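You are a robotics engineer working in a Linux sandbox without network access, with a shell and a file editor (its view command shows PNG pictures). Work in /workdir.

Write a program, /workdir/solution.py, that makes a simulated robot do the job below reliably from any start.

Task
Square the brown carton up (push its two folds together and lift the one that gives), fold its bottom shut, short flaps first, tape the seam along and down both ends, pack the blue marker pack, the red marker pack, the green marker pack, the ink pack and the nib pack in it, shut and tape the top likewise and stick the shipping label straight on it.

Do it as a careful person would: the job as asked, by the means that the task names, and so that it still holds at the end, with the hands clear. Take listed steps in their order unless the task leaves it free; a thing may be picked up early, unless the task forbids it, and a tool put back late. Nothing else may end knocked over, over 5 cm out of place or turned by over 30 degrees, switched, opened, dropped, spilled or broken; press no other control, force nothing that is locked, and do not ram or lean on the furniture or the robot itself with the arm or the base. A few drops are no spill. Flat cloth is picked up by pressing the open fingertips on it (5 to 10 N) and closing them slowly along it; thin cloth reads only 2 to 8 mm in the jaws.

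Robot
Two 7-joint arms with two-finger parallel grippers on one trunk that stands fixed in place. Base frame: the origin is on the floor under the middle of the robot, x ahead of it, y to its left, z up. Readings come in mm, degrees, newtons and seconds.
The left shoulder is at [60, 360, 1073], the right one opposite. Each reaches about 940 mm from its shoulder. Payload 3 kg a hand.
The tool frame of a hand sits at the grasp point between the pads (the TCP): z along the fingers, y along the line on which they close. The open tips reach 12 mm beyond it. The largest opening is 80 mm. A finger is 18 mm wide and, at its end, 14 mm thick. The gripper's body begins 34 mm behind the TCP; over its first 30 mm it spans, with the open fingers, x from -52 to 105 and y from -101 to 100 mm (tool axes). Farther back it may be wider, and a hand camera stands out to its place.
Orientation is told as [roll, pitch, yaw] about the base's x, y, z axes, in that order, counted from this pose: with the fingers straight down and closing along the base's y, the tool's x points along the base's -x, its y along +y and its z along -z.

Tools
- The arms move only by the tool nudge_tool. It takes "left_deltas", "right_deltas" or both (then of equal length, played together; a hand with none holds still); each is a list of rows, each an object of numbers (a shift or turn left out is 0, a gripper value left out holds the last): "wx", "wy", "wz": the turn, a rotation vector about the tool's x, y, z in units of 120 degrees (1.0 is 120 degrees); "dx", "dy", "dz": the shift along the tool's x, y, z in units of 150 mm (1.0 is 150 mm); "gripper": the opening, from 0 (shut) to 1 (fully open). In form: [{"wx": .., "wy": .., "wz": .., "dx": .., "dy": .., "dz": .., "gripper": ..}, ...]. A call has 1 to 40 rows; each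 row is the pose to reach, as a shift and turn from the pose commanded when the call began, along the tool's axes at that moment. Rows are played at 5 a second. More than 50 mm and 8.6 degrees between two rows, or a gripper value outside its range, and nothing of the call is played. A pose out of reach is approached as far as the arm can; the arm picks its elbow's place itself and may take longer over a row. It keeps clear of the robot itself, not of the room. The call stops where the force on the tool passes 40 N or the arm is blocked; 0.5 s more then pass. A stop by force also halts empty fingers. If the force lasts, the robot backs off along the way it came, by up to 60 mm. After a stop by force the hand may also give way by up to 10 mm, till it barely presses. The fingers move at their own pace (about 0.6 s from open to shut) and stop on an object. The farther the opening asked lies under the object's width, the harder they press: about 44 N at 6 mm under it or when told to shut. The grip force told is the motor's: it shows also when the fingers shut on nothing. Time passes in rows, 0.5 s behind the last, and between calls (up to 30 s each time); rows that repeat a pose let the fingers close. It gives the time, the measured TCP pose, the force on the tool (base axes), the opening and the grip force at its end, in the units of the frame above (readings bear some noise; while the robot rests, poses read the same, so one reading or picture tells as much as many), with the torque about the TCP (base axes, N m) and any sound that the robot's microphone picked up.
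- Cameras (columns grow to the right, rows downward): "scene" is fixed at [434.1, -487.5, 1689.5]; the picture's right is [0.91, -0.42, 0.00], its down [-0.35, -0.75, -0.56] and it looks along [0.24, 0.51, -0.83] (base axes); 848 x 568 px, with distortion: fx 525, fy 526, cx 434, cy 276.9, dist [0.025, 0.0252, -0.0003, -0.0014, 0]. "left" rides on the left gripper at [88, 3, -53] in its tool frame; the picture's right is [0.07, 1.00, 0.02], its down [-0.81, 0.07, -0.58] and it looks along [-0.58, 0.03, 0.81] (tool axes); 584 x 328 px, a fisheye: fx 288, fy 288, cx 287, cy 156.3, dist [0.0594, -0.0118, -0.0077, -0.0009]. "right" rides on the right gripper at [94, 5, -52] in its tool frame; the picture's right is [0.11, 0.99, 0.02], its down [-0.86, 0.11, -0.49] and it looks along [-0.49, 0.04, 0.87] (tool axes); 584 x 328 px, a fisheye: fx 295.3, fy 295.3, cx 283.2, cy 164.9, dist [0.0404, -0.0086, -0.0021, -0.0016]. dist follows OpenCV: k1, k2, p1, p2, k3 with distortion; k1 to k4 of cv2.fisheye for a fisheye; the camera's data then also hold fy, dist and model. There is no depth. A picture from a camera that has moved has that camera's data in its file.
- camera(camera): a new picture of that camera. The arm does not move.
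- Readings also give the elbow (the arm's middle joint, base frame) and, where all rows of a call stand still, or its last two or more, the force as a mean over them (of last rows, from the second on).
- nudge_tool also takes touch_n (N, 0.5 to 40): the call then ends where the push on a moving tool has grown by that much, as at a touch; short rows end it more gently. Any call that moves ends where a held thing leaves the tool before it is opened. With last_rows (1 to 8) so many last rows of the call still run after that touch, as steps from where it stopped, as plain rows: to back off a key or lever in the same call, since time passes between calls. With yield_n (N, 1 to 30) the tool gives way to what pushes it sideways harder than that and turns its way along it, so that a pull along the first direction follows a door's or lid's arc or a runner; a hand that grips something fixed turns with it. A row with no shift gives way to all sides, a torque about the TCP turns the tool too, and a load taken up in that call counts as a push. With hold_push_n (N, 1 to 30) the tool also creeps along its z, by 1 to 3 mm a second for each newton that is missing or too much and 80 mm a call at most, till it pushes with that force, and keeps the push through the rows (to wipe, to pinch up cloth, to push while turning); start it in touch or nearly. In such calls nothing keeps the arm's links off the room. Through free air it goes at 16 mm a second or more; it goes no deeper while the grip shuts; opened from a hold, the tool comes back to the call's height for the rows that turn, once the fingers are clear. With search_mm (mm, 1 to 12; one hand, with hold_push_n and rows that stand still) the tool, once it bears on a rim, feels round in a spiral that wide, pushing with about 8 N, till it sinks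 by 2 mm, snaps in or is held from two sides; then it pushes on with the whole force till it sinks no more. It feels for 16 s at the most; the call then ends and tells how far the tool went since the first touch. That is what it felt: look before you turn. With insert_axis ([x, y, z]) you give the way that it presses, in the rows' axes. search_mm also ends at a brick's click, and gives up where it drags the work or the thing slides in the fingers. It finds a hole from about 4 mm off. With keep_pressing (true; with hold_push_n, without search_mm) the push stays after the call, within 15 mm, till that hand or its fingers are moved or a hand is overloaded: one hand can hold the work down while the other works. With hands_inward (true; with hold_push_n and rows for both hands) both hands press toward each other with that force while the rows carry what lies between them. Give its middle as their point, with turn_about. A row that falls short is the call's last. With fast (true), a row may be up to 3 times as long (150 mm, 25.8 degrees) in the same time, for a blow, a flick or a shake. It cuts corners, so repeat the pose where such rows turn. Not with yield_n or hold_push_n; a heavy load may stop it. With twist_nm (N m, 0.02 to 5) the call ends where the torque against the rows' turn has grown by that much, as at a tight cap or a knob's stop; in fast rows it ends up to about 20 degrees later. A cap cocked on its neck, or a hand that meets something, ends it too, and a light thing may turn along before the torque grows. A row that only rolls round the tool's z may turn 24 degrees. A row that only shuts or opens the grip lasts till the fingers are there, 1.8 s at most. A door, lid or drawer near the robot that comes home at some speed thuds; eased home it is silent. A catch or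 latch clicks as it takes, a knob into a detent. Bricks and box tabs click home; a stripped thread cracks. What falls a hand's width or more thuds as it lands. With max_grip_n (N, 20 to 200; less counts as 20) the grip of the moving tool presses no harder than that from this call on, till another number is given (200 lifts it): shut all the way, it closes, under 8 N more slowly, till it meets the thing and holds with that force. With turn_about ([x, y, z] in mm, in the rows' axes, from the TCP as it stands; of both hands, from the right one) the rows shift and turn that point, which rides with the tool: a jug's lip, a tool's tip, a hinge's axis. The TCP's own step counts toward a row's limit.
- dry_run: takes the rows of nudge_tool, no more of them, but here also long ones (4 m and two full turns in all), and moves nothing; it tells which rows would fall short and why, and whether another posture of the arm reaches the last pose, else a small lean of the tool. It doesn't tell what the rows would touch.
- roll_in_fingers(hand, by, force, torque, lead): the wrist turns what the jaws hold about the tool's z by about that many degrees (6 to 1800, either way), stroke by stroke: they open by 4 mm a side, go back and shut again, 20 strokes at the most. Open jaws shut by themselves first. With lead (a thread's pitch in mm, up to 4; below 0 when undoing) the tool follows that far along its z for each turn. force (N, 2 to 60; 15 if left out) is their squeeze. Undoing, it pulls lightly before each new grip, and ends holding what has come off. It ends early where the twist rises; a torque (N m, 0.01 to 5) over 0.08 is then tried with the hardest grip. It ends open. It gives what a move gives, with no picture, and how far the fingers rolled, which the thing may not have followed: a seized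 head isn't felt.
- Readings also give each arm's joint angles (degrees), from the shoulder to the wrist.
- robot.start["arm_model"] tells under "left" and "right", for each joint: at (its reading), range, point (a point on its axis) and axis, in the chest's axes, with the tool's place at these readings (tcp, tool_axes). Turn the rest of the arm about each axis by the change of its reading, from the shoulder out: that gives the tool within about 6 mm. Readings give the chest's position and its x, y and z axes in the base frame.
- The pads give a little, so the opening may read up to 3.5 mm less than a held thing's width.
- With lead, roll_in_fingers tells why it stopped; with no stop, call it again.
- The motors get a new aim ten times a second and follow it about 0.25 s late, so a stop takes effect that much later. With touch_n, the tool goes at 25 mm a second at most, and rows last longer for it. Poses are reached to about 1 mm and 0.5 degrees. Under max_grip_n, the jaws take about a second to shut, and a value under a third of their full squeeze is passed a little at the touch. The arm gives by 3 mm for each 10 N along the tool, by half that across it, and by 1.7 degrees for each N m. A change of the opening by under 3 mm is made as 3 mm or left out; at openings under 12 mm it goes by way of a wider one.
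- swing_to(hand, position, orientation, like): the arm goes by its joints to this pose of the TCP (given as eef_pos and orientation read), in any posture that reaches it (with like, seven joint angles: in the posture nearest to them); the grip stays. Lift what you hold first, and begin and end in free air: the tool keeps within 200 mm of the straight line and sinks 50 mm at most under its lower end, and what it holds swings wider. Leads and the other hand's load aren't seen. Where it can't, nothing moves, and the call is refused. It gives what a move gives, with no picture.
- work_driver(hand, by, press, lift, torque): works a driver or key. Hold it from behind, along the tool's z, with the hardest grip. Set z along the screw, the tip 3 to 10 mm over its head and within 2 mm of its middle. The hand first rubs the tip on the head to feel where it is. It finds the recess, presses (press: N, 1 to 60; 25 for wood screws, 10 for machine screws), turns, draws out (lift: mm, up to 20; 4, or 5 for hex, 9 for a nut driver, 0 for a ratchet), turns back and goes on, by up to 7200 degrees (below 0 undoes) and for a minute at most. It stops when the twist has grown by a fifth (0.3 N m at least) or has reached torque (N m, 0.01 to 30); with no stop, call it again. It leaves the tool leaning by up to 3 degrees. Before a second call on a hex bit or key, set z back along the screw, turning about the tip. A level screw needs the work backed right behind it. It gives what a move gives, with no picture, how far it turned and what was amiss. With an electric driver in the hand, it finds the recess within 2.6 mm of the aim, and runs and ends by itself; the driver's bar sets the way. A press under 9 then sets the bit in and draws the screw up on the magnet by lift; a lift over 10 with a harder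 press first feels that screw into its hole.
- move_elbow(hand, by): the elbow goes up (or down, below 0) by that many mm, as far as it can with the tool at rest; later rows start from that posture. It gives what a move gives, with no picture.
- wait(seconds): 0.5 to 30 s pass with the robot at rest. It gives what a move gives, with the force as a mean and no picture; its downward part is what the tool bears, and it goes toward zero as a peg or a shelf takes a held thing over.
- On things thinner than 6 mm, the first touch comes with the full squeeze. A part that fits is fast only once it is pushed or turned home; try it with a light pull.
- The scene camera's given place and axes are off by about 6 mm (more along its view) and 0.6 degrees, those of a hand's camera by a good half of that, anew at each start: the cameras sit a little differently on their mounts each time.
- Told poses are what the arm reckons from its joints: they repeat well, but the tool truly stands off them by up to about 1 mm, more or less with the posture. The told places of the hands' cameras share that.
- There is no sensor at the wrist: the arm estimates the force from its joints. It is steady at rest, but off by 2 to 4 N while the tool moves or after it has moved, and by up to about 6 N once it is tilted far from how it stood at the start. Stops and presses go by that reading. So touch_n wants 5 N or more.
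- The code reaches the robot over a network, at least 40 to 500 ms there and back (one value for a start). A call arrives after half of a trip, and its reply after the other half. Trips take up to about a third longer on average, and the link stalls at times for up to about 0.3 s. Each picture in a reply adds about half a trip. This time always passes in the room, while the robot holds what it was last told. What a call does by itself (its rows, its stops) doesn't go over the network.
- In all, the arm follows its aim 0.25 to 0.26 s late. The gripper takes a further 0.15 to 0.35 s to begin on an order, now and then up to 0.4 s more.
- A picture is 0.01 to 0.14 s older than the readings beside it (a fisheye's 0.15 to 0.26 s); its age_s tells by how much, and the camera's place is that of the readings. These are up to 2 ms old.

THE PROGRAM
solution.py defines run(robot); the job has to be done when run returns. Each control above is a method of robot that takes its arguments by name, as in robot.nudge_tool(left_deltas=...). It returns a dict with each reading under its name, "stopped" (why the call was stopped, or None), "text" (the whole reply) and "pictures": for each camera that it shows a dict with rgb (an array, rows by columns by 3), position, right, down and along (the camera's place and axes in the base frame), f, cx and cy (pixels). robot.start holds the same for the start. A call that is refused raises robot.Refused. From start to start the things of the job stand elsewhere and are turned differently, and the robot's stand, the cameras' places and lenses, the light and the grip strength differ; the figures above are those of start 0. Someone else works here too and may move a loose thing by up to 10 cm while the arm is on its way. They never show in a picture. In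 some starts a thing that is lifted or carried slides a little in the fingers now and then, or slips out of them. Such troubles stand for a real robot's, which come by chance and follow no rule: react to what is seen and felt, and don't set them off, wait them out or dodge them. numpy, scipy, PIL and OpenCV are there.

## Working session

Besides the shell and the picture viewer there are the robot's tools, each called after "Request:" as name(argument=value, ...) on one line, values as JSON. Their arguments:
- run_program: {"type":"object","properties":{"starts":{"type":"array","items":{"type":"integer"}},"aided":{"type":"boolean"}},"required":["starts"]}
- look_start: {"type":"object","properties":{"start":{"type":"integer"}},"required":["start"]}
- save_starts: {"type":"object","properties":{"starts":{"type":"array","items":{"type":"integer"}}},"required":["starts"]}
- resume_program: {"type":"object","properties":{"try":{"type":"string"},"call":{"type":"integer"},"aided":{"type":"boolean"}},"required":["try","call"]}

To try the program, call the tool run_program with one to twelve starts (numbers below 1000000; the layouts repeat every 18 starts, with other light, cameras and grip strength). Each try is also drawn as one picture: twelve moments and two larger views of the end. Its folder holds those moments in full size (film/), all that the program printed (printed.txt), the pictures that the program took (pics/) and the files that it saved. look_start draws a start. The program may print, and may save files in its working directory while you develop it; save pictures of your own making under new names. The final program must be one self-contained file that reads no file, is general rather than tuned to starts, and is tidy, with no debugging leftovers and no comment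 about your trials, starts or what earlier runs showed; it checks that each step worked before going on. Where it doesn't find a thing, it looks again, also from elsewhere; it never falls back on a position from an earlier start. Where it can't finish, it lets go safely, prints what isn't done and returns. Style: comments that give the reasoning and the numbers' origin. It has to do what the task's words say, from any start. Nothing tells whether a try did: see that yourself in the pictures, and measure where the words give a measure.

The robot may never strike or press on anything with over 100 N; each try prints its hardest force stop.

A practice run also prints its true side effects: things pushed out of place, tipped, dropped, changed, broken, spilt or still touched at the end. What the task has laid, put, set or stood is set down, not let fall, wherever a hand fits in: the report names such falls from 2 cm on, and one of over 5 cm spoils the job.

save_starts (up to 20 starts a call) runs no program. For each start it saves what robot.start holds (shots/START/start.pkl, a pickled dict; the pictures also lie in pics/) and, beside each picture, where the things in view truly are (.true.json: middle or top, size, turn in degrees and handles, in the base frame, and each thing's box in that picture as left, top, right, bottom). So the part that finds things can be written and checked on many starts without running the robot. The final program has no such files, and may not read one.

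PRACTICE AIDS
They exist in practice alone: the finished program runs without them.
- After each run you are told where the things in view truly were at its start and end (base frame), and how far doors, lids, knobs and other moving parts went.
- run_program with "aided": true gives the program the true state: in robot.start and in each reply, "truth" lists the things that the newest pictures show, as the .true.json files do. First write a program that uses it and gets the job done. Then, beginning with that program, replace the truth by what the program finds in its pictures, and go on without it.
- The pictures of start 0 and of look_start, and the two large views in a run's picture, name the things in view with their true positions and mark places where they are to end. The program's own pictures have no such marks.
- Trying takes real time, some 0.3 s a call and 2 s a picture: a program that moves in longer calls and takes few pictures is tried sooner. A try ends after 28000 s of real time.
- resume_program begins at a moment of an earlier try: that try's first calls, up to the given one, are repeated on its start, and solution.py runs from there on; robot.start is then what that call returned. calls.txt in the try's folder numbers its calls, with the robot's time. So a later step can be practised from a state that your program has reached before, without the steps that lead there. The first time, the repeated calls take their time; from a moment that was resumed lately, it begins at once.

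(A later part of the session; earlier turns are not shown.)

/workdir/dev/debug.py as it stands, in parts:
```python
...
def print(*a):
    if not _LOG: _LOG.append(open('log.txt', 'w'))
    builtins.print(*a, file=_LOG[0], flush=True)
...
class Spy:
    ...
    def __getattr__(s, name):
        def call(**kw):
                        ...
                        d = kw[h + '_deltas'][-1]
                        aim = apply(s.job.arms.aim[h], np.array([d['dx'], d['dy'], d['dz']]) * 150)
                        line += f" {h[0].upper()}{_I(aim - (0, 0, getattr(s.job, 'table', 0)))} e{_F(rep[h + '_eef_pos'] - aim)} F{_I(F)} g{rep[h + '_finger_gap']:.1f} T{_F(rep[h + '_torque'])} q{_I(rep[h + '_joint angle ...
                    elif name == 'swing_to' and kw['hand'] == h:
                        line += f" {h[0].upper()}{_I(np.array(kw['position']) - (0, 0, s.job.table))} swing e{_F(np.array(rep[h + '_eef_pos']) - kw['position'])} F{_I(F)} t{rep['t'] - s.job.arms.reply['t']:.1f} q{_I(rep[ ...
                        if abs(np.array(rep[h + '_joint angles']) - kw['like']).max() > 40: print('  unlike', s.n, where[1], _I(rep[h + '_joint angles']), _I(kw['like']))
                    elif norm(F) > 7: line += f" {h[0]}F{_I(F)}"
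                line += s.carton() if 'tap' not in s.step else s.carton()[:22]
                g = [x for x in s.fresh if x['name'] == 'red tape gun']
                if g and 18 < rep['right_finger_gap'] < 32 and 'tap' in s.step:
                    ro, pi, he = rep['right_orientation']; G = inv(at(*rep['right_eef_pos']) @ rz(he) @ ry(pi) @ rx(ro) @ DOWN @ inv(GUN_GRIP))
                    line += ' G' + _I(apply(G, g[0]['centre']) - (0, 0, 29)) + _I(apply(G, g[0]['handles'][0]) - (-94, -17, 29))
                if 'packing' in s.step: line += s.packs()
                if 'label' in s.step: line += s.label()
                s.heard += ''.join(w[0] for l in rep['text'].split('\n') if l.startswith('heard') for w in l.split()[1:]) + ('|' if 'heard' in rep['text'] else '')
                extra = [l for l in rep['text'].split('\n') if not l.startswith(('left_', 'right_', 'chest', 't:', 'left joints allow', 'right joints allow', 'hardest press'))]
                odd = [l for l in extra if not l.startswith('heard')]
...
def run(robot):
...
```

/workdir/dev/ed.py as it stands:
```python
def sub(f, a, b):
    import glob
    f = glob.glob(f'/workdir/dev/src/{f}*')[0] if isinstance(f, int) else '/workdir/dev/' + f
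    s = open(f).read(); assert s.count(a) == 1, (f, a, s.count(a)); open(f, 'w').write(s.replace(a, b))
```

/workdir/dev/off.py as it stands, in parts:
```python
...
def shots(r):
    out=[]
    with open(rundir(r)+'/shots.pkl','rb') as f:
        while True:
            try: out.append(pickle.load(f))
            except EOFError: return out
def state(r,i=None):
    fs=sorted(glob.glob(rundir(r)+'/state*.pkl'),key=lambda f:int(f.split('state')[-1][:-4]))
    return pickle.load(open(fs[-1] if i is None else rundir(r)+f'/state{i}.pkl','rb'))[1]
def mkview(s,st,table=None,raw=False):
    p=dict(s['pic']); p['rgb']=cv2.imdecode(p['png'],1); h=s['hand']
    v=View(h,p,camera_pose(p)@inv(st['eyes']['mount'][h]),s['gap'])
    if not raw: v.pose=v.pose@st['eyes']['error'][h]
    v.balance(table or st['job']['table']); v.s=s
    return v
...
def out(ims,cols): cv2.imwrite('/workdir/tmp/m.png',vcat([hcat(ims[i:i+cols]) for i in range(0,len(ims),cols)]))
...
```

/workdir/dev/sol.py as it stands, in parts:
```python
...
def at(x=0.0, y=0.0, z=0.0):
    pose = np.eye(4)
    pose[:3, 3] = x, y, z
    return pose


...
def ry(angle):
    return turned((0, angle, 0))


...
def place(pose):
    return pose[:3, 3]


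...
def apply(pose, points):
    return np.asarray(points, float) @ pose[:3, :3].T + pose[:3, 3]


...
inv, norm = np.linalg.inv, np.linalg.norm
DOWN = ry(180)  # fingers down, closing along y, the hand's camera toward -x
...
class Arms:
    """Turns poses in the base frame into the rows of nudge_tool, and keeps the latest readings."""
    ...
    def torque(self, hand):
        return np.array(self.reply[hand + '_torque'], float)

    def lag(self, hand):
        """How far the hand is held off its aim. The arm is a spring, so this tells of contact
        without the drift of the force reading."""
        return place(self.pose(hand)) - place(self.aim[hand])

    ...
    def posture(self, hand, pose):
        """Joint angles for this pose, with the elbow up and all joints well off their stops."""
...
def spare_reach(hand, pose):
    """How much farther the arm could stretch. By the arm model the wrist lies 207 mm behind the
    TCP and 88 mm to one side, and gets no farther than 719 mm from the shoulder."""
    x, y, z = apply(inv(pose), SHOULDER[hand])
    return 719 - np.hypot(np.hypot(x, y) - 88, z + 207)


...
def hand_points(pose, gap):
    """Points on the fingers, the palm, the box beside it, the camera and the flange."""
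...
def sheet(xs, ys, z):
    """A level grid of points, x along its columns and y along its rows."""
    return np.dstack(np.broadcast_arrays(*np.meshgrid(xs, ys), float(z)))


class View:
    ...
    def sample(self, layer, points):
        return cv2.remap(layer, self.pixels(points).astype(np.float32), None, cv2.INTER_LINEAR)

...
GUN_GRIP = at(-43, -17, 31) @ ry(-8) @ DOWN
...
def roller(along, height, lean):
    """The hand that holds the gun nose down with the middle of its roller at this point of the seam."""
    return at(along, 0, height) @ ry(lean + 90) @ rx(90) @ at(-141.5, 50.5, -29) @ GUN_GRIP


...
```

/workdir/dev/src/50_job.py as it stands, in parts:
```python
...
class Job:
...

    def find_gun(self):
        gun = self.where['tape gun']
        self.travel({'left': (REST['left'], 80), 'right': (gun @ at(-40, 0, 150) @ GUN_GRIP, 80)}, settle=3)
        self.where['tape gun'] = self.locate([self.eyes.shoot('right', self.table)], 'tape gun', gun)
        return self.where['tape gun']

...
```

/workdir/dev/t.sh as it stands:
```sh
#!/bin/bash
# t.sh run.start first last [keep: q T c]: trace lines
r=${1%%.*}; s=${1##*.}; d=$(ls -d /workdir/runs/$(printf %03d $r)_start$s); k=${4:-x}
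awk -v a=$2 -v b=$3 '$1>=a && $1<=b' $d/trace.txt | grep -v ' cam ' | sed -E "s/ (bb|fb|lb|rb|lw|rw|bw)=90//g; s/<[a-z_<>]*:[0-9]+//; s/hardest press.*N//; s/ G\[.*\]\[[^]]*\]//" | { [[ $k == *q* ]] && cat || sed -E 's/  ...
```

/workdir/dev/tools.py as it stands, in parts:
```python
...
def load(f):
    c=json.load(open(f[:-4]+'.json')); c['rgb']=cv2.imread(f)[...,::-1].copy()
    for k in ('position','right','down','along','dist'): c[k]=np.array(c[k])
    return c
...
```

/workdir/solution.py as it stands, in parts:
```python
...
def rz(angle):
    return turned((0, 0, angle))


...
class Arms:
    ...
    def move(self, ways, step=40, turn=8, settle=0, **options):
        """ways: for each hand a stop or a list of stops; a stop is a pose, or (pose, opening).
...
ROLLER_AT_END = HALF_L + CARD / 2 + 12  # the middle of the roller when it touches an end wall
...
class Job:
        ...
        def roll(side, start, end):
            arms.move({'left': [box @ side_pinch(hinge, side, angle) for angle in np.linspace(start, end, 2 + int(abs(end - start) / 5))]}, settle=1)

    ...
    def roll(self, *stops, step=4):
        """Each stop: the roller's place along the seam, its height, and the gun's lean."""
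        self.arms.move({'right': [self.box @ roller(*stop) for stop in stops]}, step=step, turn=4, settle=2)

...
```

```bash
cd /workdir && dev/t.sh 79.109 166 200 Tc | sed -E 's/,87[0-9]\].*,9/]/; s/,86[0-9]\].*,9/]/' | grep -E "roll|tape"; echo; dev/t.sh 79.115 150 194 Tc | sed -E 's/,87[0-9]\].*,9/]/' | grep -E "roll|tape"
```

```text
166 roll:1098 lF[1,2,13] R[844,-113,305] e[0.6,-0.3,-0.1] F[4,-1,-1] g22.0 T[-0.4,-0.5,0.2] c=[638,-134,864],-16,
167 roll:1098 lF[1,2,12] R[842,-113,305] e[1.2,-0.9,0.4] F[5,-1,0] g22.0 T[-0.4,-0.5,0.2] c=[638,-134,864],-16,
168 roll:1098 lF[0,2,12] R[840,-112,305] e[0.8,-1.3,0.2] F[6,-1,0] g22.2 T[-0.3,-0.5,0.2] c=[638,-134,864],-16,
169 roll:1098 lF[0,3,12] R[838,-112,305] e[1.3,-1.1,-0.2] F[6,-2,-1] g22.4 T[-0.6,-0.4,0.4] c=[637,-134,864],-16,
170 roll:1098 lF[0,2,12] R[836,-111,305] e[1.7,-1.5,0.8] F[6,-1,-1] g22.4 T[-0.4,-0.2,0.2] c=[637,-134,864],-16,
171 roll:1098 lF[0,3,12] R[832,-110,305] e[1.4,-1.2,0.2] F[6,-2,-1] g22.8 T[-0.4,-0.4,0.3] c=[637,-134,864],-16,
172 roll:1098 lF[0,3,12] R[830,-109,305] e[1.4,-1.1,0.4] F[7,-2,0] g23.1 T[-0.5,-0.5,0.2] c=[637,-134,864],-16,
173 roll:1098 lF[-1,3,12] R[828,-109,305] e[1.4,-1.6,0.2] F[6,-2,-1] g23.1 T[-0.5,-0.5,0.1] c=[637,-134,864],-16,
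174 roll:1098 lF[-1,3,12] R[826,-109,305] e[1.3,-1.5,0.7] F[7,-2,-1] g23.4 T[-0.4,-0.6,0.0] c=[637,-134,864],-16,
175 roll:1098 lF[-1,3,12] R[826,-109,343] e[1.1,-1.7,0.0] F[6,-2,-2] g23.5 T[-0.5,-0.4,0.1] c=[637,-134,864],-16,
176 roll:1098 lF[0,2,11] R[787,-98,383] e[-0.0,0.1,0.5] F[2,-2,-2] g22.0 T[-0.3,0.3,0.2] c=[637,-134,864],-16,
177 tape:1133 lF[0,2,11] R[787,-98,380] e[-0.2,0.4,0.4] F[2,-2,0] g22.0 T[-0.3,0.2,0.1] c=[637,-134,864],-16,
178 tape:1133 lF[0,2,10] R[787,-98,377] e[-0.5,0.3,3.2] F[3,-3,6] g22.0 T[-0.1,0.4,0.2] c=[637,-134,864],-16, !!  heard: rip
179 roll:1098 lF[0,2,10] R[695,-72,379] e[-0.1,-0.5,3.2] F[4,0,7] g22.0 T[-0.1,0.2,0.4] c=[637,-134,864],-16, !!  heard: rip, rip, rip, rip
180 tape:1136 L[678,233,291] e[-0.6,0.2,-0.1] F[0,2,2] g0.0 T[-0.2,0.0,0.1] rF[3,0,8] c=[637,-134,864],-16,
181 roll:1098 R[546,-31,379] e[0.0,-0.4,2.7] F[2,-1,6] g22.0 T[-0.1,0.1,0.1] c=[637,-134,864],-16, !!  heard: rip, rip, rip, rip, rip, rip, rip
182 roll:1098 R[546,-31,379] e[0.0,-0.4,2.7] F[2,-1,6] g22.0 T[-0.1,0.1,0.1] c=[637,-134,864],-16,
183 roll:1098 R[395,11,314] e[0.0,-0.1,-0.3] F[1,0,-1] g22.0 T[-0.2,0.5,0.3] c=[637,-134,864],-16,
184 tape:1140 L[691,-19,196] e[0.2,-0.0,-0.5] F[1,1,3] g0.0 T[-0.1,0.1,0.1] c=[637,-134,864],-16,
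185 tape:1141 L[691,-19,188] e[0.1,-0.3,6.0] F[-2,3,12] g0.0 T[0.1,0.2,0.0] c=[637,-134,864],-16,
186 tape:1141 L[691,-19,186] e[0.2,-0.3,7.7] F[-3,3,15] g0.0 T[0.1,0.2,0.0] c=[637,-134,864],-16,
187 roll:1098 lF[-2,3,15] R[395,11,297] e[-0.7,0.3,-0.3] F[1,0,-1] g22.0 T[-0.1,0.6,0.3] c=[638,-134,864],-16,
188 roll:1098 lF[0,1,14] R[404,8,297] e[-1.5,1.0,-0.5] F[-2,-1,-1] g22.9 T[-0.1,0.9,0.1] c=[639,-134,864],-15, !!  heard: rip
189 roll:1098 lF[1,1,14] R[408,7,297] e[-1.9,1.1,-0.1] F[-2,0,-2] g23.4 T[-0.1,0.8,0.2] c=[639,-134,864],-15,
190 roll:1098 lF[1,1,14] R[414,6,297] e[-2.2,1.1,-0.3] F[-2,0,-1] g24.3 T[-0.1,0.9,0.3] c=[639,-134,864],-15, !!  heard: rip
191 roll:1098 lF[1,1,14] R[419,4,297] e[-2.0,1.4,0.2] F[-3,0,-1] g25.0 T[-0.1,1.0,0.2] c=[639,-134,864],-15,
192 roll:1098 lF[1,1,14] R[422,3,297] e[-2.1,0.8,-0.3] F[-3,0,-1] g25.5 T[0.0,1.2,0.3] c=[639,-135,864],-15,
193 roll:1098 lF[2,1,14] R[422,3,257] e[-1.3,0.6,-0.5] F[0,0,0] g25.7 T[-0.1,0.8,0.6] c=[639,-135,864],-15, !!  heard: rip
194 roll:1098 lF[1,1,14] R[440,-1,282] e[-0.9,0.4,0.1] F[0,-2,-1] g25.7 T[-0.2,0.8,0.1] c=[639,-135,864],-15, !!  heard: snap
195 roll:1098 lF[2,1,14] R[379,16,282] e[-0.3,0.5,-0.1] F[2,0,-1] g25.7 T[-0.2,0.5,0.3] c=[639,-135,864],-15,
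196 roll:1098 lF[2,1,14] R[494,-16,359] e[-0.6,-0.0,-0.4] F[3,-2,-2] g22.1 T[-0.3,0.5,0.3] c=[639,-135,864],-15,

150 roll:1098 R[839,-7,304] e[0.0,-0.2,-0.3] F[0,-1,-3] g22.0 T[0.2,0.1,0.0] c=[618,-24]
153 tape:1125 L[564,75,239] e[0.1,0.1,0.6] F[-1,1,4] g80.0 T[-0.1,0.1,-0.1] c=[619,-24]
154 tape:1126 L[563,71,190] e[0.4,-0.6,3.9] F[-1,-1,11] g29.0 T[0.1,0.1,0.0] c=[618,-24]
155 tape:1129 L[563,71,188] e[0.3,-0.6,4.7] F[-2,2,13] g28.7 T[0.2,0.1,-0.0] c=[618,-24]
156 tape:1129 L[563,71,187] e[0.2,-0.6,5.8] F[-1,0,15] g28.7 T[0.1,0.1,0.0] c=[618,-24]
157 roll:1098 lF[-1,0,15] R[834,-6,305] e[-0.5,0.0,-0.4] F[0,-1,-3] g22.0 T[0.1,0.3,0.1] c=[618,-24]
158 roll:1098 lF[-1,0,15] R[825,-3,305] e[0.8,-0.6,0.2] F[3,-1,-4] g22.0 T[0.1,-0.2,0.0] c=[618,-24]
159 roll:1098 lF[-1,1,15] R[821,-2,305] e[1.6,-1.2,-0.3] F[4,-1,-3] g22.3 T[0.1,-0.4,0.1] c=[618,-24]
160 roll:1098 lF[-1,0,15] R[818,-1,305] e[1.5,-1.1,-0.1] F[4,-1,-3] g22.6 T[0.0,-0.5,0.1] c=[618,-24]
161 roll:1098 lF[-1,0,15] R[816,-1,305] e[1.1,-1.0,-0.1] F[4,0,-3] g22.6 T[0.0,-0.5,0.0] c=[618,-24]
162 roll:1098 lF[-1,0,15] R[814,0,305] e[1.0,-0.8,0.2] F[4,-1,-3] g22.9 T[-0.1,-0.5,0.1] c=[618,-24]
163 roll:1098 lF[-1,0,15] R[813,0,305] e[1.1,-1.1,0.4] F[4,0,-2] g22.9 T[-0.1,-0.5,-0.1] c=[618,-24]
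164 roll:1098 lF[-2,0,15] R[812,0,305] e[1.5,-0.7,0.7] F[4,0,-3] g23.2 T[-0.2,-0.5,-0.0] c=[618,-24]
165 roll:1098 lF[-2,0,15] R[811,1,305] e[1.4,-1.7,0.0] F[4,-1,-3] g23.2 T[-0.1,-0.6,-0.0] c=[618,-24]
166 roll:1098 lF[-2,0,15] R[809,1,305] e[1.7,-1.6,-0.3] F[4,-1,-2] g23.5 T[-0.2,-0.5,0.0] c=[618,-24]
167 roll:1098 lF[-2,0,15] R[808,1,305] e[1.8,-1.5,0.0] F[4,-2,-3] g23.5 T[-0.1,-0.5,0.0] c=[618,-24]
168 roll:1098 lF[-2,0,15] R[807,2,305] e[1.8,-1.6,-0.2] F[5,-2,-3] g23.5 T[-0.1,-0.6,0.1] c=[618,-24]
169 roll:1098 lF[-2,0,15] R[807,2,343] e[1.4,-1.4,-0.4] F[3,0,-4] g23.8 T[-0.1,-0.3,-0.1] c=[618,-24]
170 roll:1098 lF[-1,1,15] R[768,12,383] e[-0.6,0.5,-0.6] F[0,0,-4] g22.0 T[0.2,0.3,0.0] c=[618,-24]
171 tape:1133 lF[-1,0,15] R[768,12,379] e[-0.8,-0.8,1.6] F[1,1,3] g22.0 T[0.2,0.4,0.0] c=[618,-24] !!  heard: rip
172 tape:1133 lF[-1,0,14] R[768,12,377] e[-0.4,-0.5,3.6] F[1,0,8] g22.0 T[0.1,0.6,0.1] c=[618,-24]
173 roll:1098 lF[-1,0,14] R[676,38,379] e[-0.5,0.3,3.5] F[3,-1,6] g22.0 T[0.3,0.3,0.2] c=[618,-24] !!  heard: rip, rip, rip, rip
174 tape:1136 L[659,343,291] e[-0.6,0.1,0.2] F[-2,0,1] g0.0 T[0.1,-0.2,-0.2] c=[618,-24]
175 roll:1098 R[527,79,379] e[-0.5,0.5,3.0] F[1,0,7] g22.0 T[0.1,-0.1,0.1] c=[616,-24] !!  heard: rip, rip, rip, rip, rip, rip, rip
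176 roll:1098 R[527,79,379] e[-0.5,0.5,3.0] F[1,0,7] g22.0 T[0.1,-0.1,0.1] c=[616,-24]
177 roll:1098 R[376,120,315] e[-0.3,-0.2,0.1] F[1,0,-4] g22.0 T[0.2,0.6,-0.1] c=[618,-24]
178 tape:1140 L[672,91,196] e[-0.1,0.6,-0.1] F[-1,0,0] g0.0 T[0.2,-0.1,-0.1] c=[618,-24]
179 tape:1141 L[672,91,188] e[0.2,-0.0,5.2] F[-6,1,11] g0.0 T[0.3,-0.1,0.0] c=[618,-24]
180 tape:1141 L[672,91,185] e[0.4,-0.1,7.6] F[-7,2,15] g0.0 T[0.3,0.0,0.0] c=[619,-24]
181 roll:1098 lF[-6,1,15] R[376,120,298] e[-0.8,0.1,-0.3] F[0,1,-4] g22.0 T[0.2,0.5,0.0] c=[619,-24]
182 roll:1098 lF[-4,0,14] R[385,118,298] e[-1.6,0.2,-0.7] F[-4,2,-3] g22.9 T[0.3,0.9,-0.0] c=[620,-24]
183 roll:1098 lF[-4,0,14] R[390,116,298] e[-1.5,0.7,-0.3] F[-5,2,-4] g23.8 T[0.4,0.9,-0.1] c=[620,-24]
184 roll:1098 lF[-3,0,14] R[394,115,298] e[-1.9,0.8,-0.7] F[-5,1,-3] g24.4 T[0.3,0.9,-0.1] c=[620,-25]
185 roll:1098 lF[-3,0,14] R[399,114,298] e[-2.1,1.0,-0.7] F[-6,1,-4] g24.9 T[0.2,1.0,-0.2] c=[620,-25]
186 roll:1098 lF[-3,0,14] R[403,113,298] e[-2.1,1.1,-1.5] F[-6,1,-3] g25.5 T[0.1,1.1,-0.1] c=[620,-25] !!  heard: rip
187 roll:1098 lF[-3,0,14] R[406,112,298] e[-2.3,0.8,-1.4] F[-4,1,-4] g26.1 T[0.2,1.1,0.1] c=[620,-25]
```

```bash
cd /workdir && sed -n 161,162p runs/079_start113/calls.txt | cut -c1-400; for s in 111 121; do grep -E "^[0-9]+ roll" runs/079_start$s/trace.txt | sed -E 's/.* (e\[[^]]*\]) F\[[^]]*\] (g[0-9.]*) T\[([^]]*)\] q.*G\[[^]]*\]\[[^]]*\]/\2 \3/' | tr '\n' ';' | sed 's/ !!  heard://g'; echo; done; python3 - <<'EOF'
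import sys; sys.path.insert(0,'/workdir/dev')
from sol import *
for l in (-90,-80,-70,-60,-42,-15,0,12,30,40,50,60):
    P=roller(0,0,l); G=P@inv(GUN_GRIP); H=hand_points(P,22)
    print(l, place(P).round(), 'roll',apply(G,(38.5,10.5,29)).round(), 'blade',apply(G,(129.5,-24,29)).round(),'lowest',H[:,2].min().round())
EOF
```

```text
161 336.4 s nudge_tool
162 340.1 s nudge_tool
g22.1 0.1,-0.2,0.1;g22.1 0.3,-0.1,0.2;g22.1 0.1,-0.4,0.3;g22.1 0.1,-0.9,0.1 rip;g22.1 -0.0,-0.8,0.1;g22.4 -0.0,-0.9,0.2;g22.4 -0.1,-1.0,0.0 rip, rip;g22.1 0.3,-0.0,0.4;g22.1 0.4,-0.1,0.1 rip, rip, rip, rip;g22.1 0.1,-0.3,0.0 rip, rip, rip, rip, rip, rip, rip;g22.1 0.2,-0.3,0.0;g22.1 0.3,0.3,0.2;g22.1 0.1,0.2,0.1;g22.1 0.3,0.9,0.3 rip;g22.1 0.2,0.8,0.4 rip, rip;g22.1 0.2,0.8,0.1;g22.1 0.3,0.6,0.2;g22.1 0.4,0.7,0.4;g22.1 0.2,0.9,0.2 snap;g22.1 0.2,0.3,0.3;g22.1 0.0,0.1,0.1;
g22.0 -0.5,-0.1,0.3;g22.0 -0.4,-0.1,0.2;g22.0 -0.6,-0.5,0.3;g22.0 -0.6,-0.9,0.3 rip;g22.0 -0.5,-1.1,0.3;g22.2 -0.7,-1.0,0.2 rip, rip;g22.0 -0.3,0.0,0.2;g22.0 -0.2,-0.1,0.5 rip, rip, rip, rip;g22.0 -0.4,-0.2,0.3 rip, rip, rip, rip, rip, rip, rip;g22.0 -0.4,-0.2,0.3;g22.0 -0.5,0.1,0.2;g22.0 -0.5,0.3,0.2;g22.0 -0.3,0.8,0.1 rip;g22.0 -0.2,1.0,0.2;g22.0 -0.2,0.9,0.4 rip, rip;g22.0 0.1,0.8,0.0;g22.0 -0.3,0.8,0.1;g22.0 -0.1,0.7,0.0;g22.0 -0.3,0.8,0.0 snap;g22.0 -0.3,0.1,0.4;g22.0 -0.6,0.1,0.1;
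-90 [-184.   -2.   34.] roll [-103.    0.   61.] blade [-12.   0.  26.] lowest -66.0
-80 [-176.   -2.   65.] roll [-91.   0.  78.] blade [-7.  0. 28.] lowest -36.0
-70 [-162.   -2.   95.] roll [-76.   0.  93.] blade [-2.  0. 29.] lowest -5.0
-60 [-143.   -2.  121.] roll [-59.   0. 104.] blade [ 3.  0. 29.] lowest 27.0
-42 [-99.  -2. 160.] roll [-24.   0. 117.] blade [12.  0. 27.] lowest 81.0
-15 [-15.  -2. 187.] roll [ 32.   0. 115.] blade [22.  0. 18.] lowest 139.0
0 [ 33.  -2. 184.] roll [ 61.   0. 103.] blade [26.  0. 12.] lowest 139.0
12 [ 71.  -2. 174.] roll [81.  0. 88.] blade [28.  0.  6.] lowest 126.0
30 [121.  -2. 143.] roll [104.   0.  59.] blade [29.  0. -3.] lowest 80.0
40 [144.  -2. 120.] roll [113.   0.  40.] blade [28.  0. -8.] lowest 44.0
50 [163.  -2.  93.] roll [118.   0.  19.] blade [ 26.   0. -13.] lowest 7.0
60 [177.  -2.  63.] roll [120.   0.  -1.] blade [ 24.   0. -17.] lowest -31.0
```

```bash
cd /workdir/dev && python3 - <<'EOF'
from off import *
for f in sorted(glob.glob('/workdir/runs/*/state4.pkl')):
    r=pickle.load(open(f,'rb'))[1]['arms']['reply']; print(f.split('/')[3][4:], r['left_grip_force'], r['right_grip_force'], end=' | ')
st=state('79.109',6); S=[s for s in shots('79.109') if 'find_gun' in s['where'][0]][:1]+[s for s in shots('79.109')[:10] if s['hand']=='right'][:3]
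g=st['job']['where']['tape gun']; ims=[]
for s in S:
    v=mkview(s,st); P=apply(g,sheet(np.arange(-110,170,.5),np.arange(80,-90,-.5),30))
    im=np.clip(v.sample(v.rgb,P)[...,::-1]**.7*90,0,255).astype(np.uint8).copy()
    cv2.circle(im,(int((141.5+110)*2),int((80+50.5)*2)),24,(0,255,255),1); cv2.putText(im,str(apply(inv(g),place(v.pose)).round()),(4,14),0,.5,(0,255,255))
    ims.append(im)
out(ims,2)
EOF
```

```text
start42 24.7 23.6 | start42 25.1 23.8 | start100 30.8 28.5 | start103 25.2 26.6 | start92 26.2 26.6 | start98 22.6 23.2 | start103 29.0 26.5 | start105 27.3 28.4 | start93 18.0 16.9 | start98 22.4 22.6 | start103 29.0 26.3 | start105 28.5 27.8 | start93 18.2 16.8 | start109 16.2 17.2 | start111 27.6 25.6 | start113 18.7 17.2 | start115 17.4 16.0 | start121 30.6 27.8 | 
```

View /workdir/tmp/m.png

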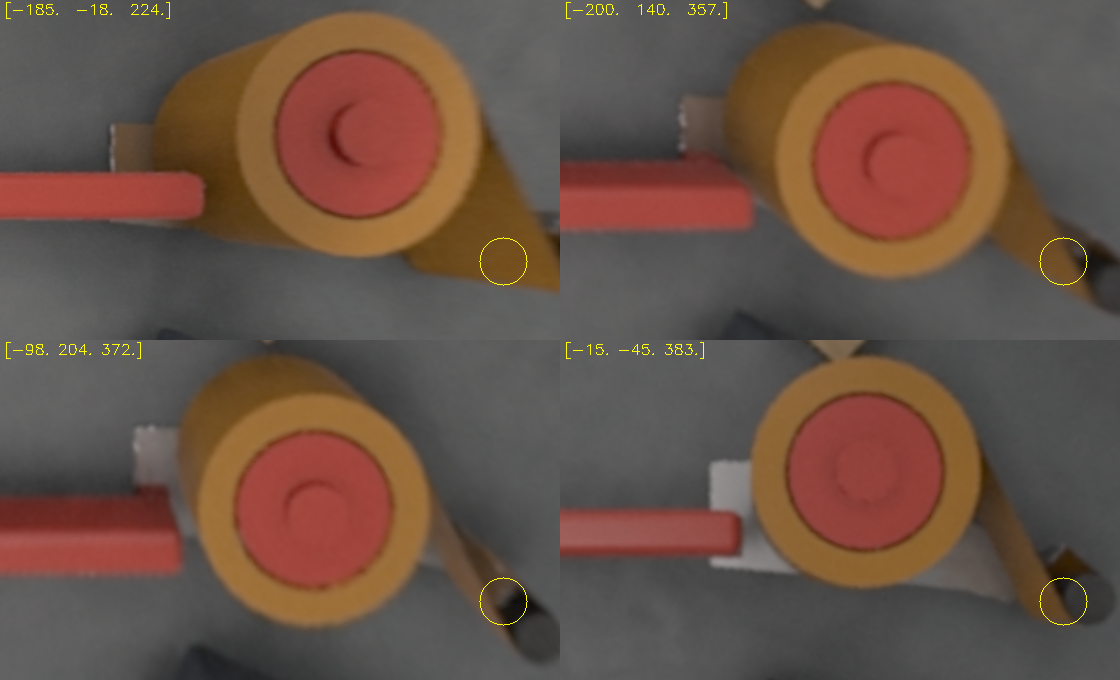

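```bash
cd /workdir && f() { awk -v a=$2 -v b=$3 '$1>=a && $1<=b' runs/079_start$1/trace.txt | sed -E 's/^([0-9]+) .* R(\[[^]]*\]) (e\[[^]]*\]) (F\[[^]]*\]) (g[0-9.]*) T(\[[^]]*\]) q.*(G\[[^]]*\]\[[^]]*\])/\1 \2 \3 \4 \5 \6 \7/'; }; f 115 157 170; echo; grep -n "roll" runs/079_start111/trace.txt | head -1 | cut -c1-10; f 111 170 176; echo; f 121 164 176 | grep -v tape | cut -c1-130; grep -n "grip_force\|grip force" -r dev/lib.py | head -3
```

```text
157 [834,-6,305] e[-0.5,0.0,-0.4] F[0,-1,-3] g22.0 [0.1,0.3,0.1] G[5,1,-1][4,1,-2]
158 [825,-3,305] e[0.8,-0.6,0.2] F[3,-1,-4] g22.0 [0.1,-0.2,0.0] G[5,1,0][5,0,-2]
159 [821,-2,305] e[1.6,-1.2,-0.3] F[4,-1,-3] g22.3 [0.1,-0.4,0.1] G[4,2,-1][5,-1,-2]
160 [818,-1,305] e[1.5,-1.1,-0.1] F[4,-1,-3] g22.6 [0.0,-0.5,0.1] G[4,3,-1][5,-1,-2]
161 [816,-1,305] e[1.1,-1.0,-0.1] F[4,0,-3] g22.6 [0.0,-0.5,0.0] G[4,3,-1][5,-2,-2]
162 [814,0,305] e[1.0,-0.8,0.2] F[4,-1,-3] g22.9 [-0.1,-0.5,0.1] G[4,3,-1][6,-2,-2]
163 [813,0,305] e[1.1,-1.1,0.4] F[4,0,-2] g22.9 [-0.1,-0.5,-0.1] G[4,4,-1][6,-3,-2]
164 [812,0,305] e[1.5,-0.7,0.7] F[4,0,-3] g23.2 [-0.2,-0.5,-0.0] G[4,4,0][6,-2,-1]
165 [811,1,305] e[1.4,-1.7,0.0] F[4,-1,-3] g23.2 [-0.1,-0.6,-0.0] G[4,4,-1][6,-3,-2]
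166 [809,1,305] e[1.7,-1.6,-0.3] F[4,-1,-2] g23.5 [-0.2,-0.5,0.0] G[5,4,-1][7,-4,-2]
167 [808,1,305] e[1.8,-1.5,0.0] F[4,-2,-3] g23.5 [-0.1,-0.5,0.0] G[4,4,0][6,-3,-2]
168 [807,2,305] e[1.8,-1.6,-0.2] F[5,-2,-3] g23.5 [-0.1,-0.6,0.1] G[3,5,0][7,-4,-2]
169 [807,2,343] e[1.4,-1.4,-0.4] F[3,0,-4] g23.8 [-0.1,-0.3,-0.1] G[4,5,0][7,-4,-2]
170 [768,12,383] e[-0.6,0.5,-0.6] F[0,0,-4] g22.0 [0.2,0.3,0.0] G[6,0,0][7,0,-1]

160:160 ro
170 [849,11,305] e[1.6,-2.0,0.6] F[6,0,-5] g22.1 [-0.0,-0.8,0.1] G[4,1,-1][5,-1,-3]
171 [848,12,305] e[1.7,-1.8,0.4] F[7,0,-5] g22.4 [-0.0,-0.9,0.2] G[4,1,-1][5,-2,-3]
172 [848,12,343] e[1.7,-1.3,0.4] F[4,0,-6] g22.4 [-0.1,-1.0,0.0] G[3,1,0][5,-2,-3] !!  heard: rip, rip
173 [800,25,383] e[-0.0,-0.1,0.1] F[0,0,-7] g22.1 [0.3,-0.0,0.4] G[5,0,-1][4,0,-3]
174 [800,25,380] e[-0.3,-0.3,0.2] F[0,1,-6] g22.1 [0.3,-0.0,0.3] G[4,0,-1][5,0,-2]
175 [800,25,376] e[-0.4,-0.5,2.4] F[1,1,0] g22.1 [0.4,0.1,0.2] G[4,0,-1][5,-1,-3] !!  heard: rip
176 [800,25,375] e[-0.2,-0.7,3.6] F[1,0,4] g22.1 [0.3,0.2,0.1] G[5,0,-1][5,0,-3]

164 let_go:774<slide_gun:1071 R[669,-251,47] e[-0.5,0.0,0.1] F[3,-1,0] g55.8 T[0.1,0.2,0.0] q[2,37,7,116,-1,21,-32] c=[648,-53,858
165 let_go:775<slide_gun:1071 R[664,-256,97] e[-0.1,-0.3,-0.0] F[1,-1,0] g55.8 T[0.1,-0.1,-0.0] q[1,30,8,118,0,25,-33] c=[648,-53,
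166 travel:752<find_gun:1076 R[664,-256,324] e[0.3,0.0,0.6] F[2,0,-1] g55.8 T[0.0,0.1,0.1] q[-1,8,10,112,3,53,-33] c=[648,-53,858]
167 travel:758<find_gun:1076 R[639,-277,324] swing e[0.1,-0.2,0.1] F[4,2,1] t1.1 q[-2,4,9,118,5,52,-36] c=[648,-53,858],-15,9
168 travel:762<find_gun:1076 L[450,400,348] e[-0.3,0.4,-0.1] F[1,-2,0] g79.8 T[0.2,0.2,0.1] q[0,-28,-5,145,-3,62,-49] R[639,-277,1
169 find_gun:1077<take_gun:1087 cam right
170 grip_gun:1061<take_gun:1088 R[668,-251,81] e[-0.3,0.1,0.4] F[1,-1,2] g55.8 T[0.1,0.1,0.1] q[2,33,8,117,0,24,-32] c=[648,-53,85
171 grip_gun:1062<take_gun:1088 R[668,-251,31] e[0.1,-0.1,-0.3] F[3,0,2] g55.8 T[-0.1,0.2,0.1] q[3,39,7,115,-1,19,-32] c=[648,-53,
172 [668,-251,31] e[-0.1,-0.3,-0.2] F[2,0,0] g22.0 [-0.2,0.4,0.1] G[1,0,0][2,0,0]
173 [581,-325,272] e[-0.4,-0.3,-0.6] F[2,-1,-5] g22.0 [-0.3,0.2,-0.1] G[2,0,0][3,0,-1]
174 [822,-200,304] e[-0.7,0.3,-0.6] F[1,1,-2] g22.0 [-0.5,-0.1,-0.1] G[2,1,1][3,0,-1]
175 [868,-36,304] e[0.0,0.3,-0.2] F[3,-1,-1] g22.0 [-0.5,-0.1,0.3] G[3,1,2][3,1,0]
```

```bash
cd /workdir && cat > dev/G.sh <<'EOF'
#!/bin/bash
# G.sh run.start [first last]: gun lines
r=${1%%.*}; s=${1##*.}
awk -v a=${2:-0} -v b=${3:-9999} '$1>=a && $1<=b' /workdir/runs/$(printf %03d $r)_start$s/trace.txt | grep ' R\[.* G\[' | sed -E 's/^([0-9]+) [a-z_]*:[0-9]*<([a-z_]{4}).* R(\[[^]]*\]) (e\[[^]]*\]) (F\[[^]]*\]) (g[0-9.]*) T\[[^,]*,([^,]*),[^]]*\] q.*(G\[[^]]*\]\[[^]]*\])/\1 \2 \4 \6 \7 \8/; s/!!  heard://'
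EOF
chmod +x dev/G.sh; dev/G.sh 79.115 186 194; dev/G.sh 79.109 192 203
```

```text
186 meet e[-2.1,1.1,-1.5] g25.5 1.1 G[10,-10,0][10,7,-2]  rip
187 meet e[-2.3,0.8,-1.4] g26.1 1.1 G[11,-11,0][10,9,-1]
191 put_ e[-0.1,-0.2,-0.2] g22.0 0.6 G[11,0,-1][12,-1,-2]  snap
192 tape e[0.4,0.7,3.2] g22.0 0.3 G[11,-1,-5][12,-1,-5]
192 meet e[-2.1,0.8,-0.3] g25.5 1.2 G[10,-9,-1][9,8,-4]
193 tape e[-1.3,0.6,-0.5] g25.7 0.8 G[11,-9,-1][9,8,-4]  rip
194 tape e[-0.9,0.4,0.1] g25.7 0.8 G[11,-9,-1][10,9,-3]  snap
195 tape e[-0.3,0.5,-0.1] g25.7 0.5 G[11,-9,-1][9,8,-4]
196 tape e[-0.6,-0.0,-0.4] g22.1 0.5 G[9,0,-1][10,1,-3]
200 put_ e[-0.2,0.6,-0.5] g22.0 0.3 G[10,0,-1][10,0,-3]
201 tape e[0.7,-0.0,4.2] g22.0 -0.1 G[11,0,-5][12,0,-5]
```

```bash
cd /workdir/dev
cat > x.py <<'EOF'
def _me(self, end, height, lean):
    along = end * (ROLLER_AT_END + 5)
    self.roll((along, height, lean), step=12)
    along = ROLLER_AT_END - 7
    for tw in (0, 3, 6, 9, 12, 15, 18, 21, 24):
        self.arms.move({'right': self.box @ roller(along, height, lean) @ rz(SGN * tw)}, step=4, turn=2, settle=2)
        print(tw, self.arms.reply['right_torque'], self.arms.reply['right_wrist_force'], self.arms.reply['right_grip_force'], self.arms.reply['left_wrist_force'], 'rip' in self.arms.reply['text'].replace('grip', ''))
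    self.arms.move({'right': self.box @ roller(along, height + 38, lean) @ rz(SGN * tw)}, step=4, turn=2, settle=2)
    self.arms.move({'right': self.box @ roller(along + 12, height + 38, lean)}, step=4, turn=2, settle=2)
    raise SystemError
SGN = 1 if (roller(0, 0, 12) @ rz(5) @ inv(roller(0, 0, 12)))[0, 3] < 0 else -1
Job.meet_end = _me
EOF
python3 build.py from=79.115:6 stop=1 x=x.py; sed -i 's/            if self.arms.holds(.right.):$/            if 0:/' ../solution.py; python3 -c "
import sys; sys.path.insert(0,'/workdir')
import solution as S; print(S.SGN)"
```

```text
resume 079_start115 call 134
1
```

Request:
resume_program(try="079_start115", call=134, aided=true)

```text
start 115: the program ran to its end; ended at 387 s after 35 calls; force stops 0; side effects: order carton back bottom is still touched; order carton front bottom is still touched; order gun is still touched; picture: runs/080_start115/film.png
truly, at the start (base frame, mm): brown carton middle [632.0, 143.0, 746.0], turned -90.0 degrees; marker pack middle [700.0, 346.0, 754.0], turned -96.0 degrees; brown carton inside top [588.0, 143.0, 823.0], turned -90.0 degrees; marker pack middle [783.0, 331.0, 754.0], turned 99.0 degrees; marker pack middle [598.0, 386.0, 754.0], turned 112.0 degrees; ink pack middle [895.0, 289.0, 763.0], turned -88.0 degrees; nib pack middle [840.0, 429.0, 763.0], turned -94.0 degrees; shipping label middle [726.0, -420.0, 819.0], turned -119.0 degrees; brown carton back bottom flap middle [544.0, -7.0, 755.0], turned to 0.0 degrees (shut 90.0, open 0.0); brown carton left bottom flap middle [547.0, 178.0, 752.0], turned to 0.0 degrees (shut 90.0, open 0.0); brown carton back wall middle [633.0, -7.0, 755.0], turned to 178.0 degrees (shut 90.0, open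 0.0); brown carton front bottom flap middle [544.0, 143.0, 746.0], turned to 0.0 degrees (shut 90.0, open 0.0); brown carton left wall middle [632.0, 178.0, 752.0], turned to 2.0 degrees (shut 90.0, open 0.0)
truly, at the end (base frame, mm): brown carton middle [618.0, -25.0, 871.0], turned -15.0 degrees; marker pack middle [700.0, 346.0, 754.0], turned -96.0 degrees; brown carton inside top [638.0, 49.0, 915.0], turned -15.0 degrees; marker pack middle [783.0, 331.0, 754.0], turned 99.0 degrees; marker pack middle [598.0, 386.0, 754.0], turned 112.0 degrees; ink pack middle [895.0, 289.0, 763.0], turned -88.0 degrees; nib pack middle [840.0, 429.0, 763.0], turned -94.0 degrees; shipping label middle [726.0, -420.0, 819.0], turned -119.0 degrees; brown carton left bottom flap middle [567.0, 69.0, 917.0], turned to 90.0 degrees (shut 90.0, open 0.0); brown carton left wall middle [530.0, 79.0, 871.0], turned to 89.9 degrees (shut 90.0, open 0.0); red tape gun middle [838.0, -5.0, 1025.0], turned 172.0 degrees; brown carton back bottom flap middle [648.0, 86.0, 921.0], turned to 90.3 degrees (shut 90.0, open 0.0); brown carton front bottom flap middle [628.0, 12.0, 921.0], turned to 90.3 degrees (shut 90.0, open 0.0); brown carton back wall middle [658.0, 123.0, 871.0], turned to 90.1 degrees (shut 90.0, open 0.0); brown carton right bottom flap middle [709.0, 30.0, 917.0], turned to 90.0 degrees (shut 90.0, open 0.0); brown carton left top flap middle [530.0, 79.0, 786.0], turned to 0.0 degrees (shut 90.0, open 0.0)
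truly, parts that move: brown carton back bottom flap turns from 90 (shut) to 0 (open) degrees: 0 at the start, -2.1 to 90.3 on the way, 90.3 at the end; brown carton left bottom flap turns from 90 (shut) to 0 (open) degrees: 0 at the start, 0 to 107.7 on the way, 90 at the end; brown carton back wall turns from 90 (shut) to 0 (open) degrees: 178 at the start, 45 to 178 on the way, 90.1 at the end; brown carton front bottom flap turns from 90 (shut) to 0 (open) degrees: 0 at the start, -1.1 to 90.3 on the way, 90.3 at the end; brown carton left wall turns from 90 (shut) to 0 (open) degrees: 2 at the start, 2 to 135 on the way, 89.9 at the end; brown carton back top flap turns from 90 (shut) to 0 (open) degrees: 0 at the start, 0 to 1.8 on the way, 1.5 at the end; brown carton left top flap turns from 90 (shut) to 0 (open) degrees: 0 at the start, 0 to 0 on the way, 0 at the end; brown carton front top flap turns from 90 (shut) to 0 (open) degrees: 0 at the start, 0 to 1.7 on the way, 0 at the end
```

```bash
cd /workdir && dev/G.sh 80.115 | cut -c1-100; tail -11 runs/080_start115/log.txt | cut -c1-130
```

```text
147 take e[0.6,0.3,-0.4] g22.0 0.2 G[4,-1,-1][4,0,-1]
148 tape e[0.1,-0.3,-0.1] g22.0 0.5 G[6,0,-2][6,0,-4]
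149 tape e[0.6,0.3,-0.6] g22.0 0.2 G[6,1,-1][7,0,-3]
150 tape e[0.2,0.2,-0.2] g22.0 0.2 G[6,0,-1][7,0,-4]
157 roll:1098<_me:1541 lF[-1,-1,16] R[834,-6,305] e[0.1,-0.4,-0.3] F[0,0,-5] g22.0 T[0.2,0.2,0.1] q[
158 tape e[1.7,-0.6,0.5] g22.0 -0.3 G[6,1,-1][7,0,-4]
159 tape e[1.4,-0.8,0.4] g22.9 -0.3 G[6,4,0][8,-2,-4]
160 tape e[1.5,-1.7,0.7] g23.8 -0.3 G[5,6,-1][8,-4,-4]
161 tape e[1.0,-1.4,0.2] g25.2 -0.5 G[4,9,-1][9,-7,-3]
162 tape e[1.6,-1.4,0.8] g26.1 -0.6 G[4,11,-1][10,-8,-3]
163 tape e[1.8,-1.6,0.6] g27.3 -0.6 G[3,13,-1][11,-10,-3]
164 tape e[1.8,-1.7,0.7] g28.7 -0.7 G[2,16,-1][13,-12,-3]
165 tape e[2.3,-2.3,1.0] g29.9 -0.8 G[1,18,-1][14,-14,-3]
166 tape e[2.3,-2.3,1.3] g31.3 -0.8 G[1,21,-2][15,-15,-3]
167 tape e[1.6,-2.0,0.3] g31.6 -0.7 G[1,21,-1][16,-15,-3]  rip
168 tape e[0.0,0.5,0.0] g22.0 0.2 G[18,0,1][18,0,-2]
0 [-0.03, -0.3, -0.08] [2.9, -1.1, -2.6] 22.3 [-0.9, -0.4, 16.0] False
3 [-0.14, -0.33, -0.15] [3.2, -1.2, -3.2] 22.1 [-0.7, -0.5, 15.9] False
6 [-0.03, -0.33, -0.2] [3.3, -0.4, -3.6] 21.9 [-1.0, -0.3, 16.1] False
9 [-0.08, -0.46, 0.0] [4.7, -0.6, -3.4] 21.9 [-1.0, -0.4, 16.1] False
12 [-0.04, -0.59, -0.15] [3.7, -0.9, -4.1] 22.1 [-1.2, -0.2, 16.1] False
15 [-0.12, -0.62, -0.1] [3.4, -1.6, -3.7] 21.6 [-1.4, -0.2, 16.1] False
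18 [-0.17, -0.74, 0.03] [5.7, -1.1, -2.9] 21.5 [-1.2, -0.2, 15.9] False
21 [-0.15, -0.78, -0.21] [4.6, -1.5, -3.3] 21.9 [-1.4, -0.1, 16.1] False
24 [-0.17, -0.76, -0.02] [6.1, -0.9, -3.5] 22.3 [-2.2, 0.1, 16.3] False
  heard r|
FAILED 168 SystemError() 
```

```bash
cd /workdir/dev && cat > /tmp/a.py <<'EOF'
from off import *
import sol as S
A=Arms(FakeRobot)
for pitch in (-8,16):
  S.GUN_GRIP=at(-43,-17,31)@ry(pitch)@DOWN
  for bx,by in ((638,49),(680,60),(640,-100)):
    for hd in (-15,-30,-40):
        B=at(bx,by,740)@rz(hd); o=''
        for a,h,l in ((133,60,55),(133,131,55),(100,190,0),(-130,135,-70),(-130,64,-70)):
            P=B@roller(a,h,l); q=A.posture('right',P); o+=f' | {spare_reach("right",P):4.0f} q5-7 {q[4]:4.0f}{q[5]:4.0f}{q[6]:5.0f}'
        print(pitch,bx,by,hd,o.replace('q5-7',''))
EOF
PYTHONPATH=. python3 /tmp/a.py; grep -E "^(157|173|181) " ../runs/079_start115/trace.txt | grep -o " q\[[^]]*\]"
```

```text
 q[9,50,10,67,89,57,75]
 q[11,19,16,105,105,48,48]
 q[21,-2,32,144,161,50,-47]Traceback (most recent call last):
  File "/tmp/a.py", line 1, in <module>
    from off import *
  File "/workdir/dev/off.py", line 3, in <module>
    from sol import *
  File "/workdir/dev/sol.py", line 9, in <module>
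    import cv2
ModuleNotFoundError: No module named 'cv2'
```

```bash
cd /workdir/dev && python3 - < /tmp/a.py
```

```text
-8 638 49 -15  |  -65    18  51 -229 |  -54    27  53 -226 |  115    97  54   61 |  362   165  61  -67 |  350   157  63  -91
-8 638 49 -30  |   14    89  56  112 |   27    90  55  113 |  164   114  42   51 |  285  -163  45  -30 |  276  -161  58  -50
-8 638 49 -40  |   68   105  50   94 |   82   104  49   98 |  191   128  35   42 |  243  -153  53  -83 |  230  -151  57  -74
-8 680 60 -15  | -108    48  49 -234 |  -97    51  51 -229 |   72    91  52   66 |  332   161  59  -65 |  320   154  60  -85
-8 680 60 -30  |  -28    13  42 -229 |  -16     8  43 -222 |  121   109  40   55 |  251  -171  52  -64 |  244   163  55 -139
-8 680 60 -40  |   26    96  47  104 |   40    96  45  107 |  148   123  32   46 |  210  -156  49  -79 |  198  -153  52  -69
-8 640 -100 -15  |  -55    25  64 -231 |  -43    25  65 -226 |  143    92  67   59 |  485   147  70  -59 |  463   146  81  -69
-8 640 -100 -30  |   18    87  67  112 |   31    88  67  114 |  197   105  56   53 |  402  -166  55    2 |  393   155  58 -129
-8 640 -100 -40  |   70    96  60   99 |   84    96  60  103 |  230   115  48   47 |  357  -166  61  -75 |  346  -160  67  -59
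16 638 49 -15  |  -29   146  59  112 |  -14    94  49  113 |  115   117  71   43 |  360   133  78  -56 |  339   130  81  -64
16 638 49 -30  |   36   122  51   81 |   52   124  49   83 |  163   133  65   31 |  294   152  65  -71 |  279   148  68  -79
16 638 49 -40  |   82   135  53   64 |   97   138  51   67 |  191   144  62   21 |  241   158  53 -103 |  230   157  63  -94
16 680 60 -15  |  -72     8  33 -241 |  -57    16  33 -238 |   72   113  67   48 |  326   129  76  -54 |  305   127  78  -61
16 680 60 -30  |   -6   144  49  102 |    9   113  42   95 |  120   130  61   33 |  263   149  63  -68 |  248   145  66  -75
16 680 60 -40  |   40   131  47   70 |   54   133  45   72 |  148   141  57   22 |  210   156  52  -94 |  199   156  61  -87
16 640 -100 -15  |  -10    97  63  113 |    6    94  62  112 |  145   110  84   47 |  454   114  89  -56 |  425   112  91  -66
16 640 -100 -30  |   52   113  60   87 |   68   115  59   90 |  198   123  77   37 |  412   142  80  -61 |  390   138  85  -70
16 640 -100 -40  |   95   126  62   75 |  112   128  60   79 |  230   133  73   31 |  364   157  73  -68 |  347   147  73  -85
```

```bash
cd /workdir/dev && cat > x.py <<'EOF'
def _me(self, end, height, lean):
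    A = self.arms
    for yw, dh, ln in ((4, 6, 12), (-4, 27, 12), (0, 46, -5)):
        P = lambda al, tw: self.box @ at(ROLLER_AT_END + al) @ rz(yw) @ roller(0, height + dh, ln) @ rz(tw)
        A.move({'right': P(7, 0)}, step=8, turn=3, settle=2); f = A.torque('right') @ self.box[:3, 1]; o = ''
        for al, tw in ((-2, 0), (-5, 0), (-7, 2), (-7, 5), (-7, 8), (-7, 11)):
            A.move({'right': P(al, tw)}, step=4, turn=2, settle=2); r = 'rip' in A.reply['text'].replace('grip', '')
            o += f" {(f - A.torque('right') @ self.box[:3, 1]) / .18:.1f}/{A.lag('right') @ self.box[:3, 0]:.1f}" + 'RIP' * r
            if r: break
        print(yw, ln, o)
        A.move({'right': P(7, 0)}, step=8, turn=3, settle=2)
    raise SystemError
Job.meet_end = _me; Job.put_gun = lambda s: None
EOF
python3 build.py from=79.115:6 stop=1 x=x.py
```

```text
resume 079_start115 call 134
```

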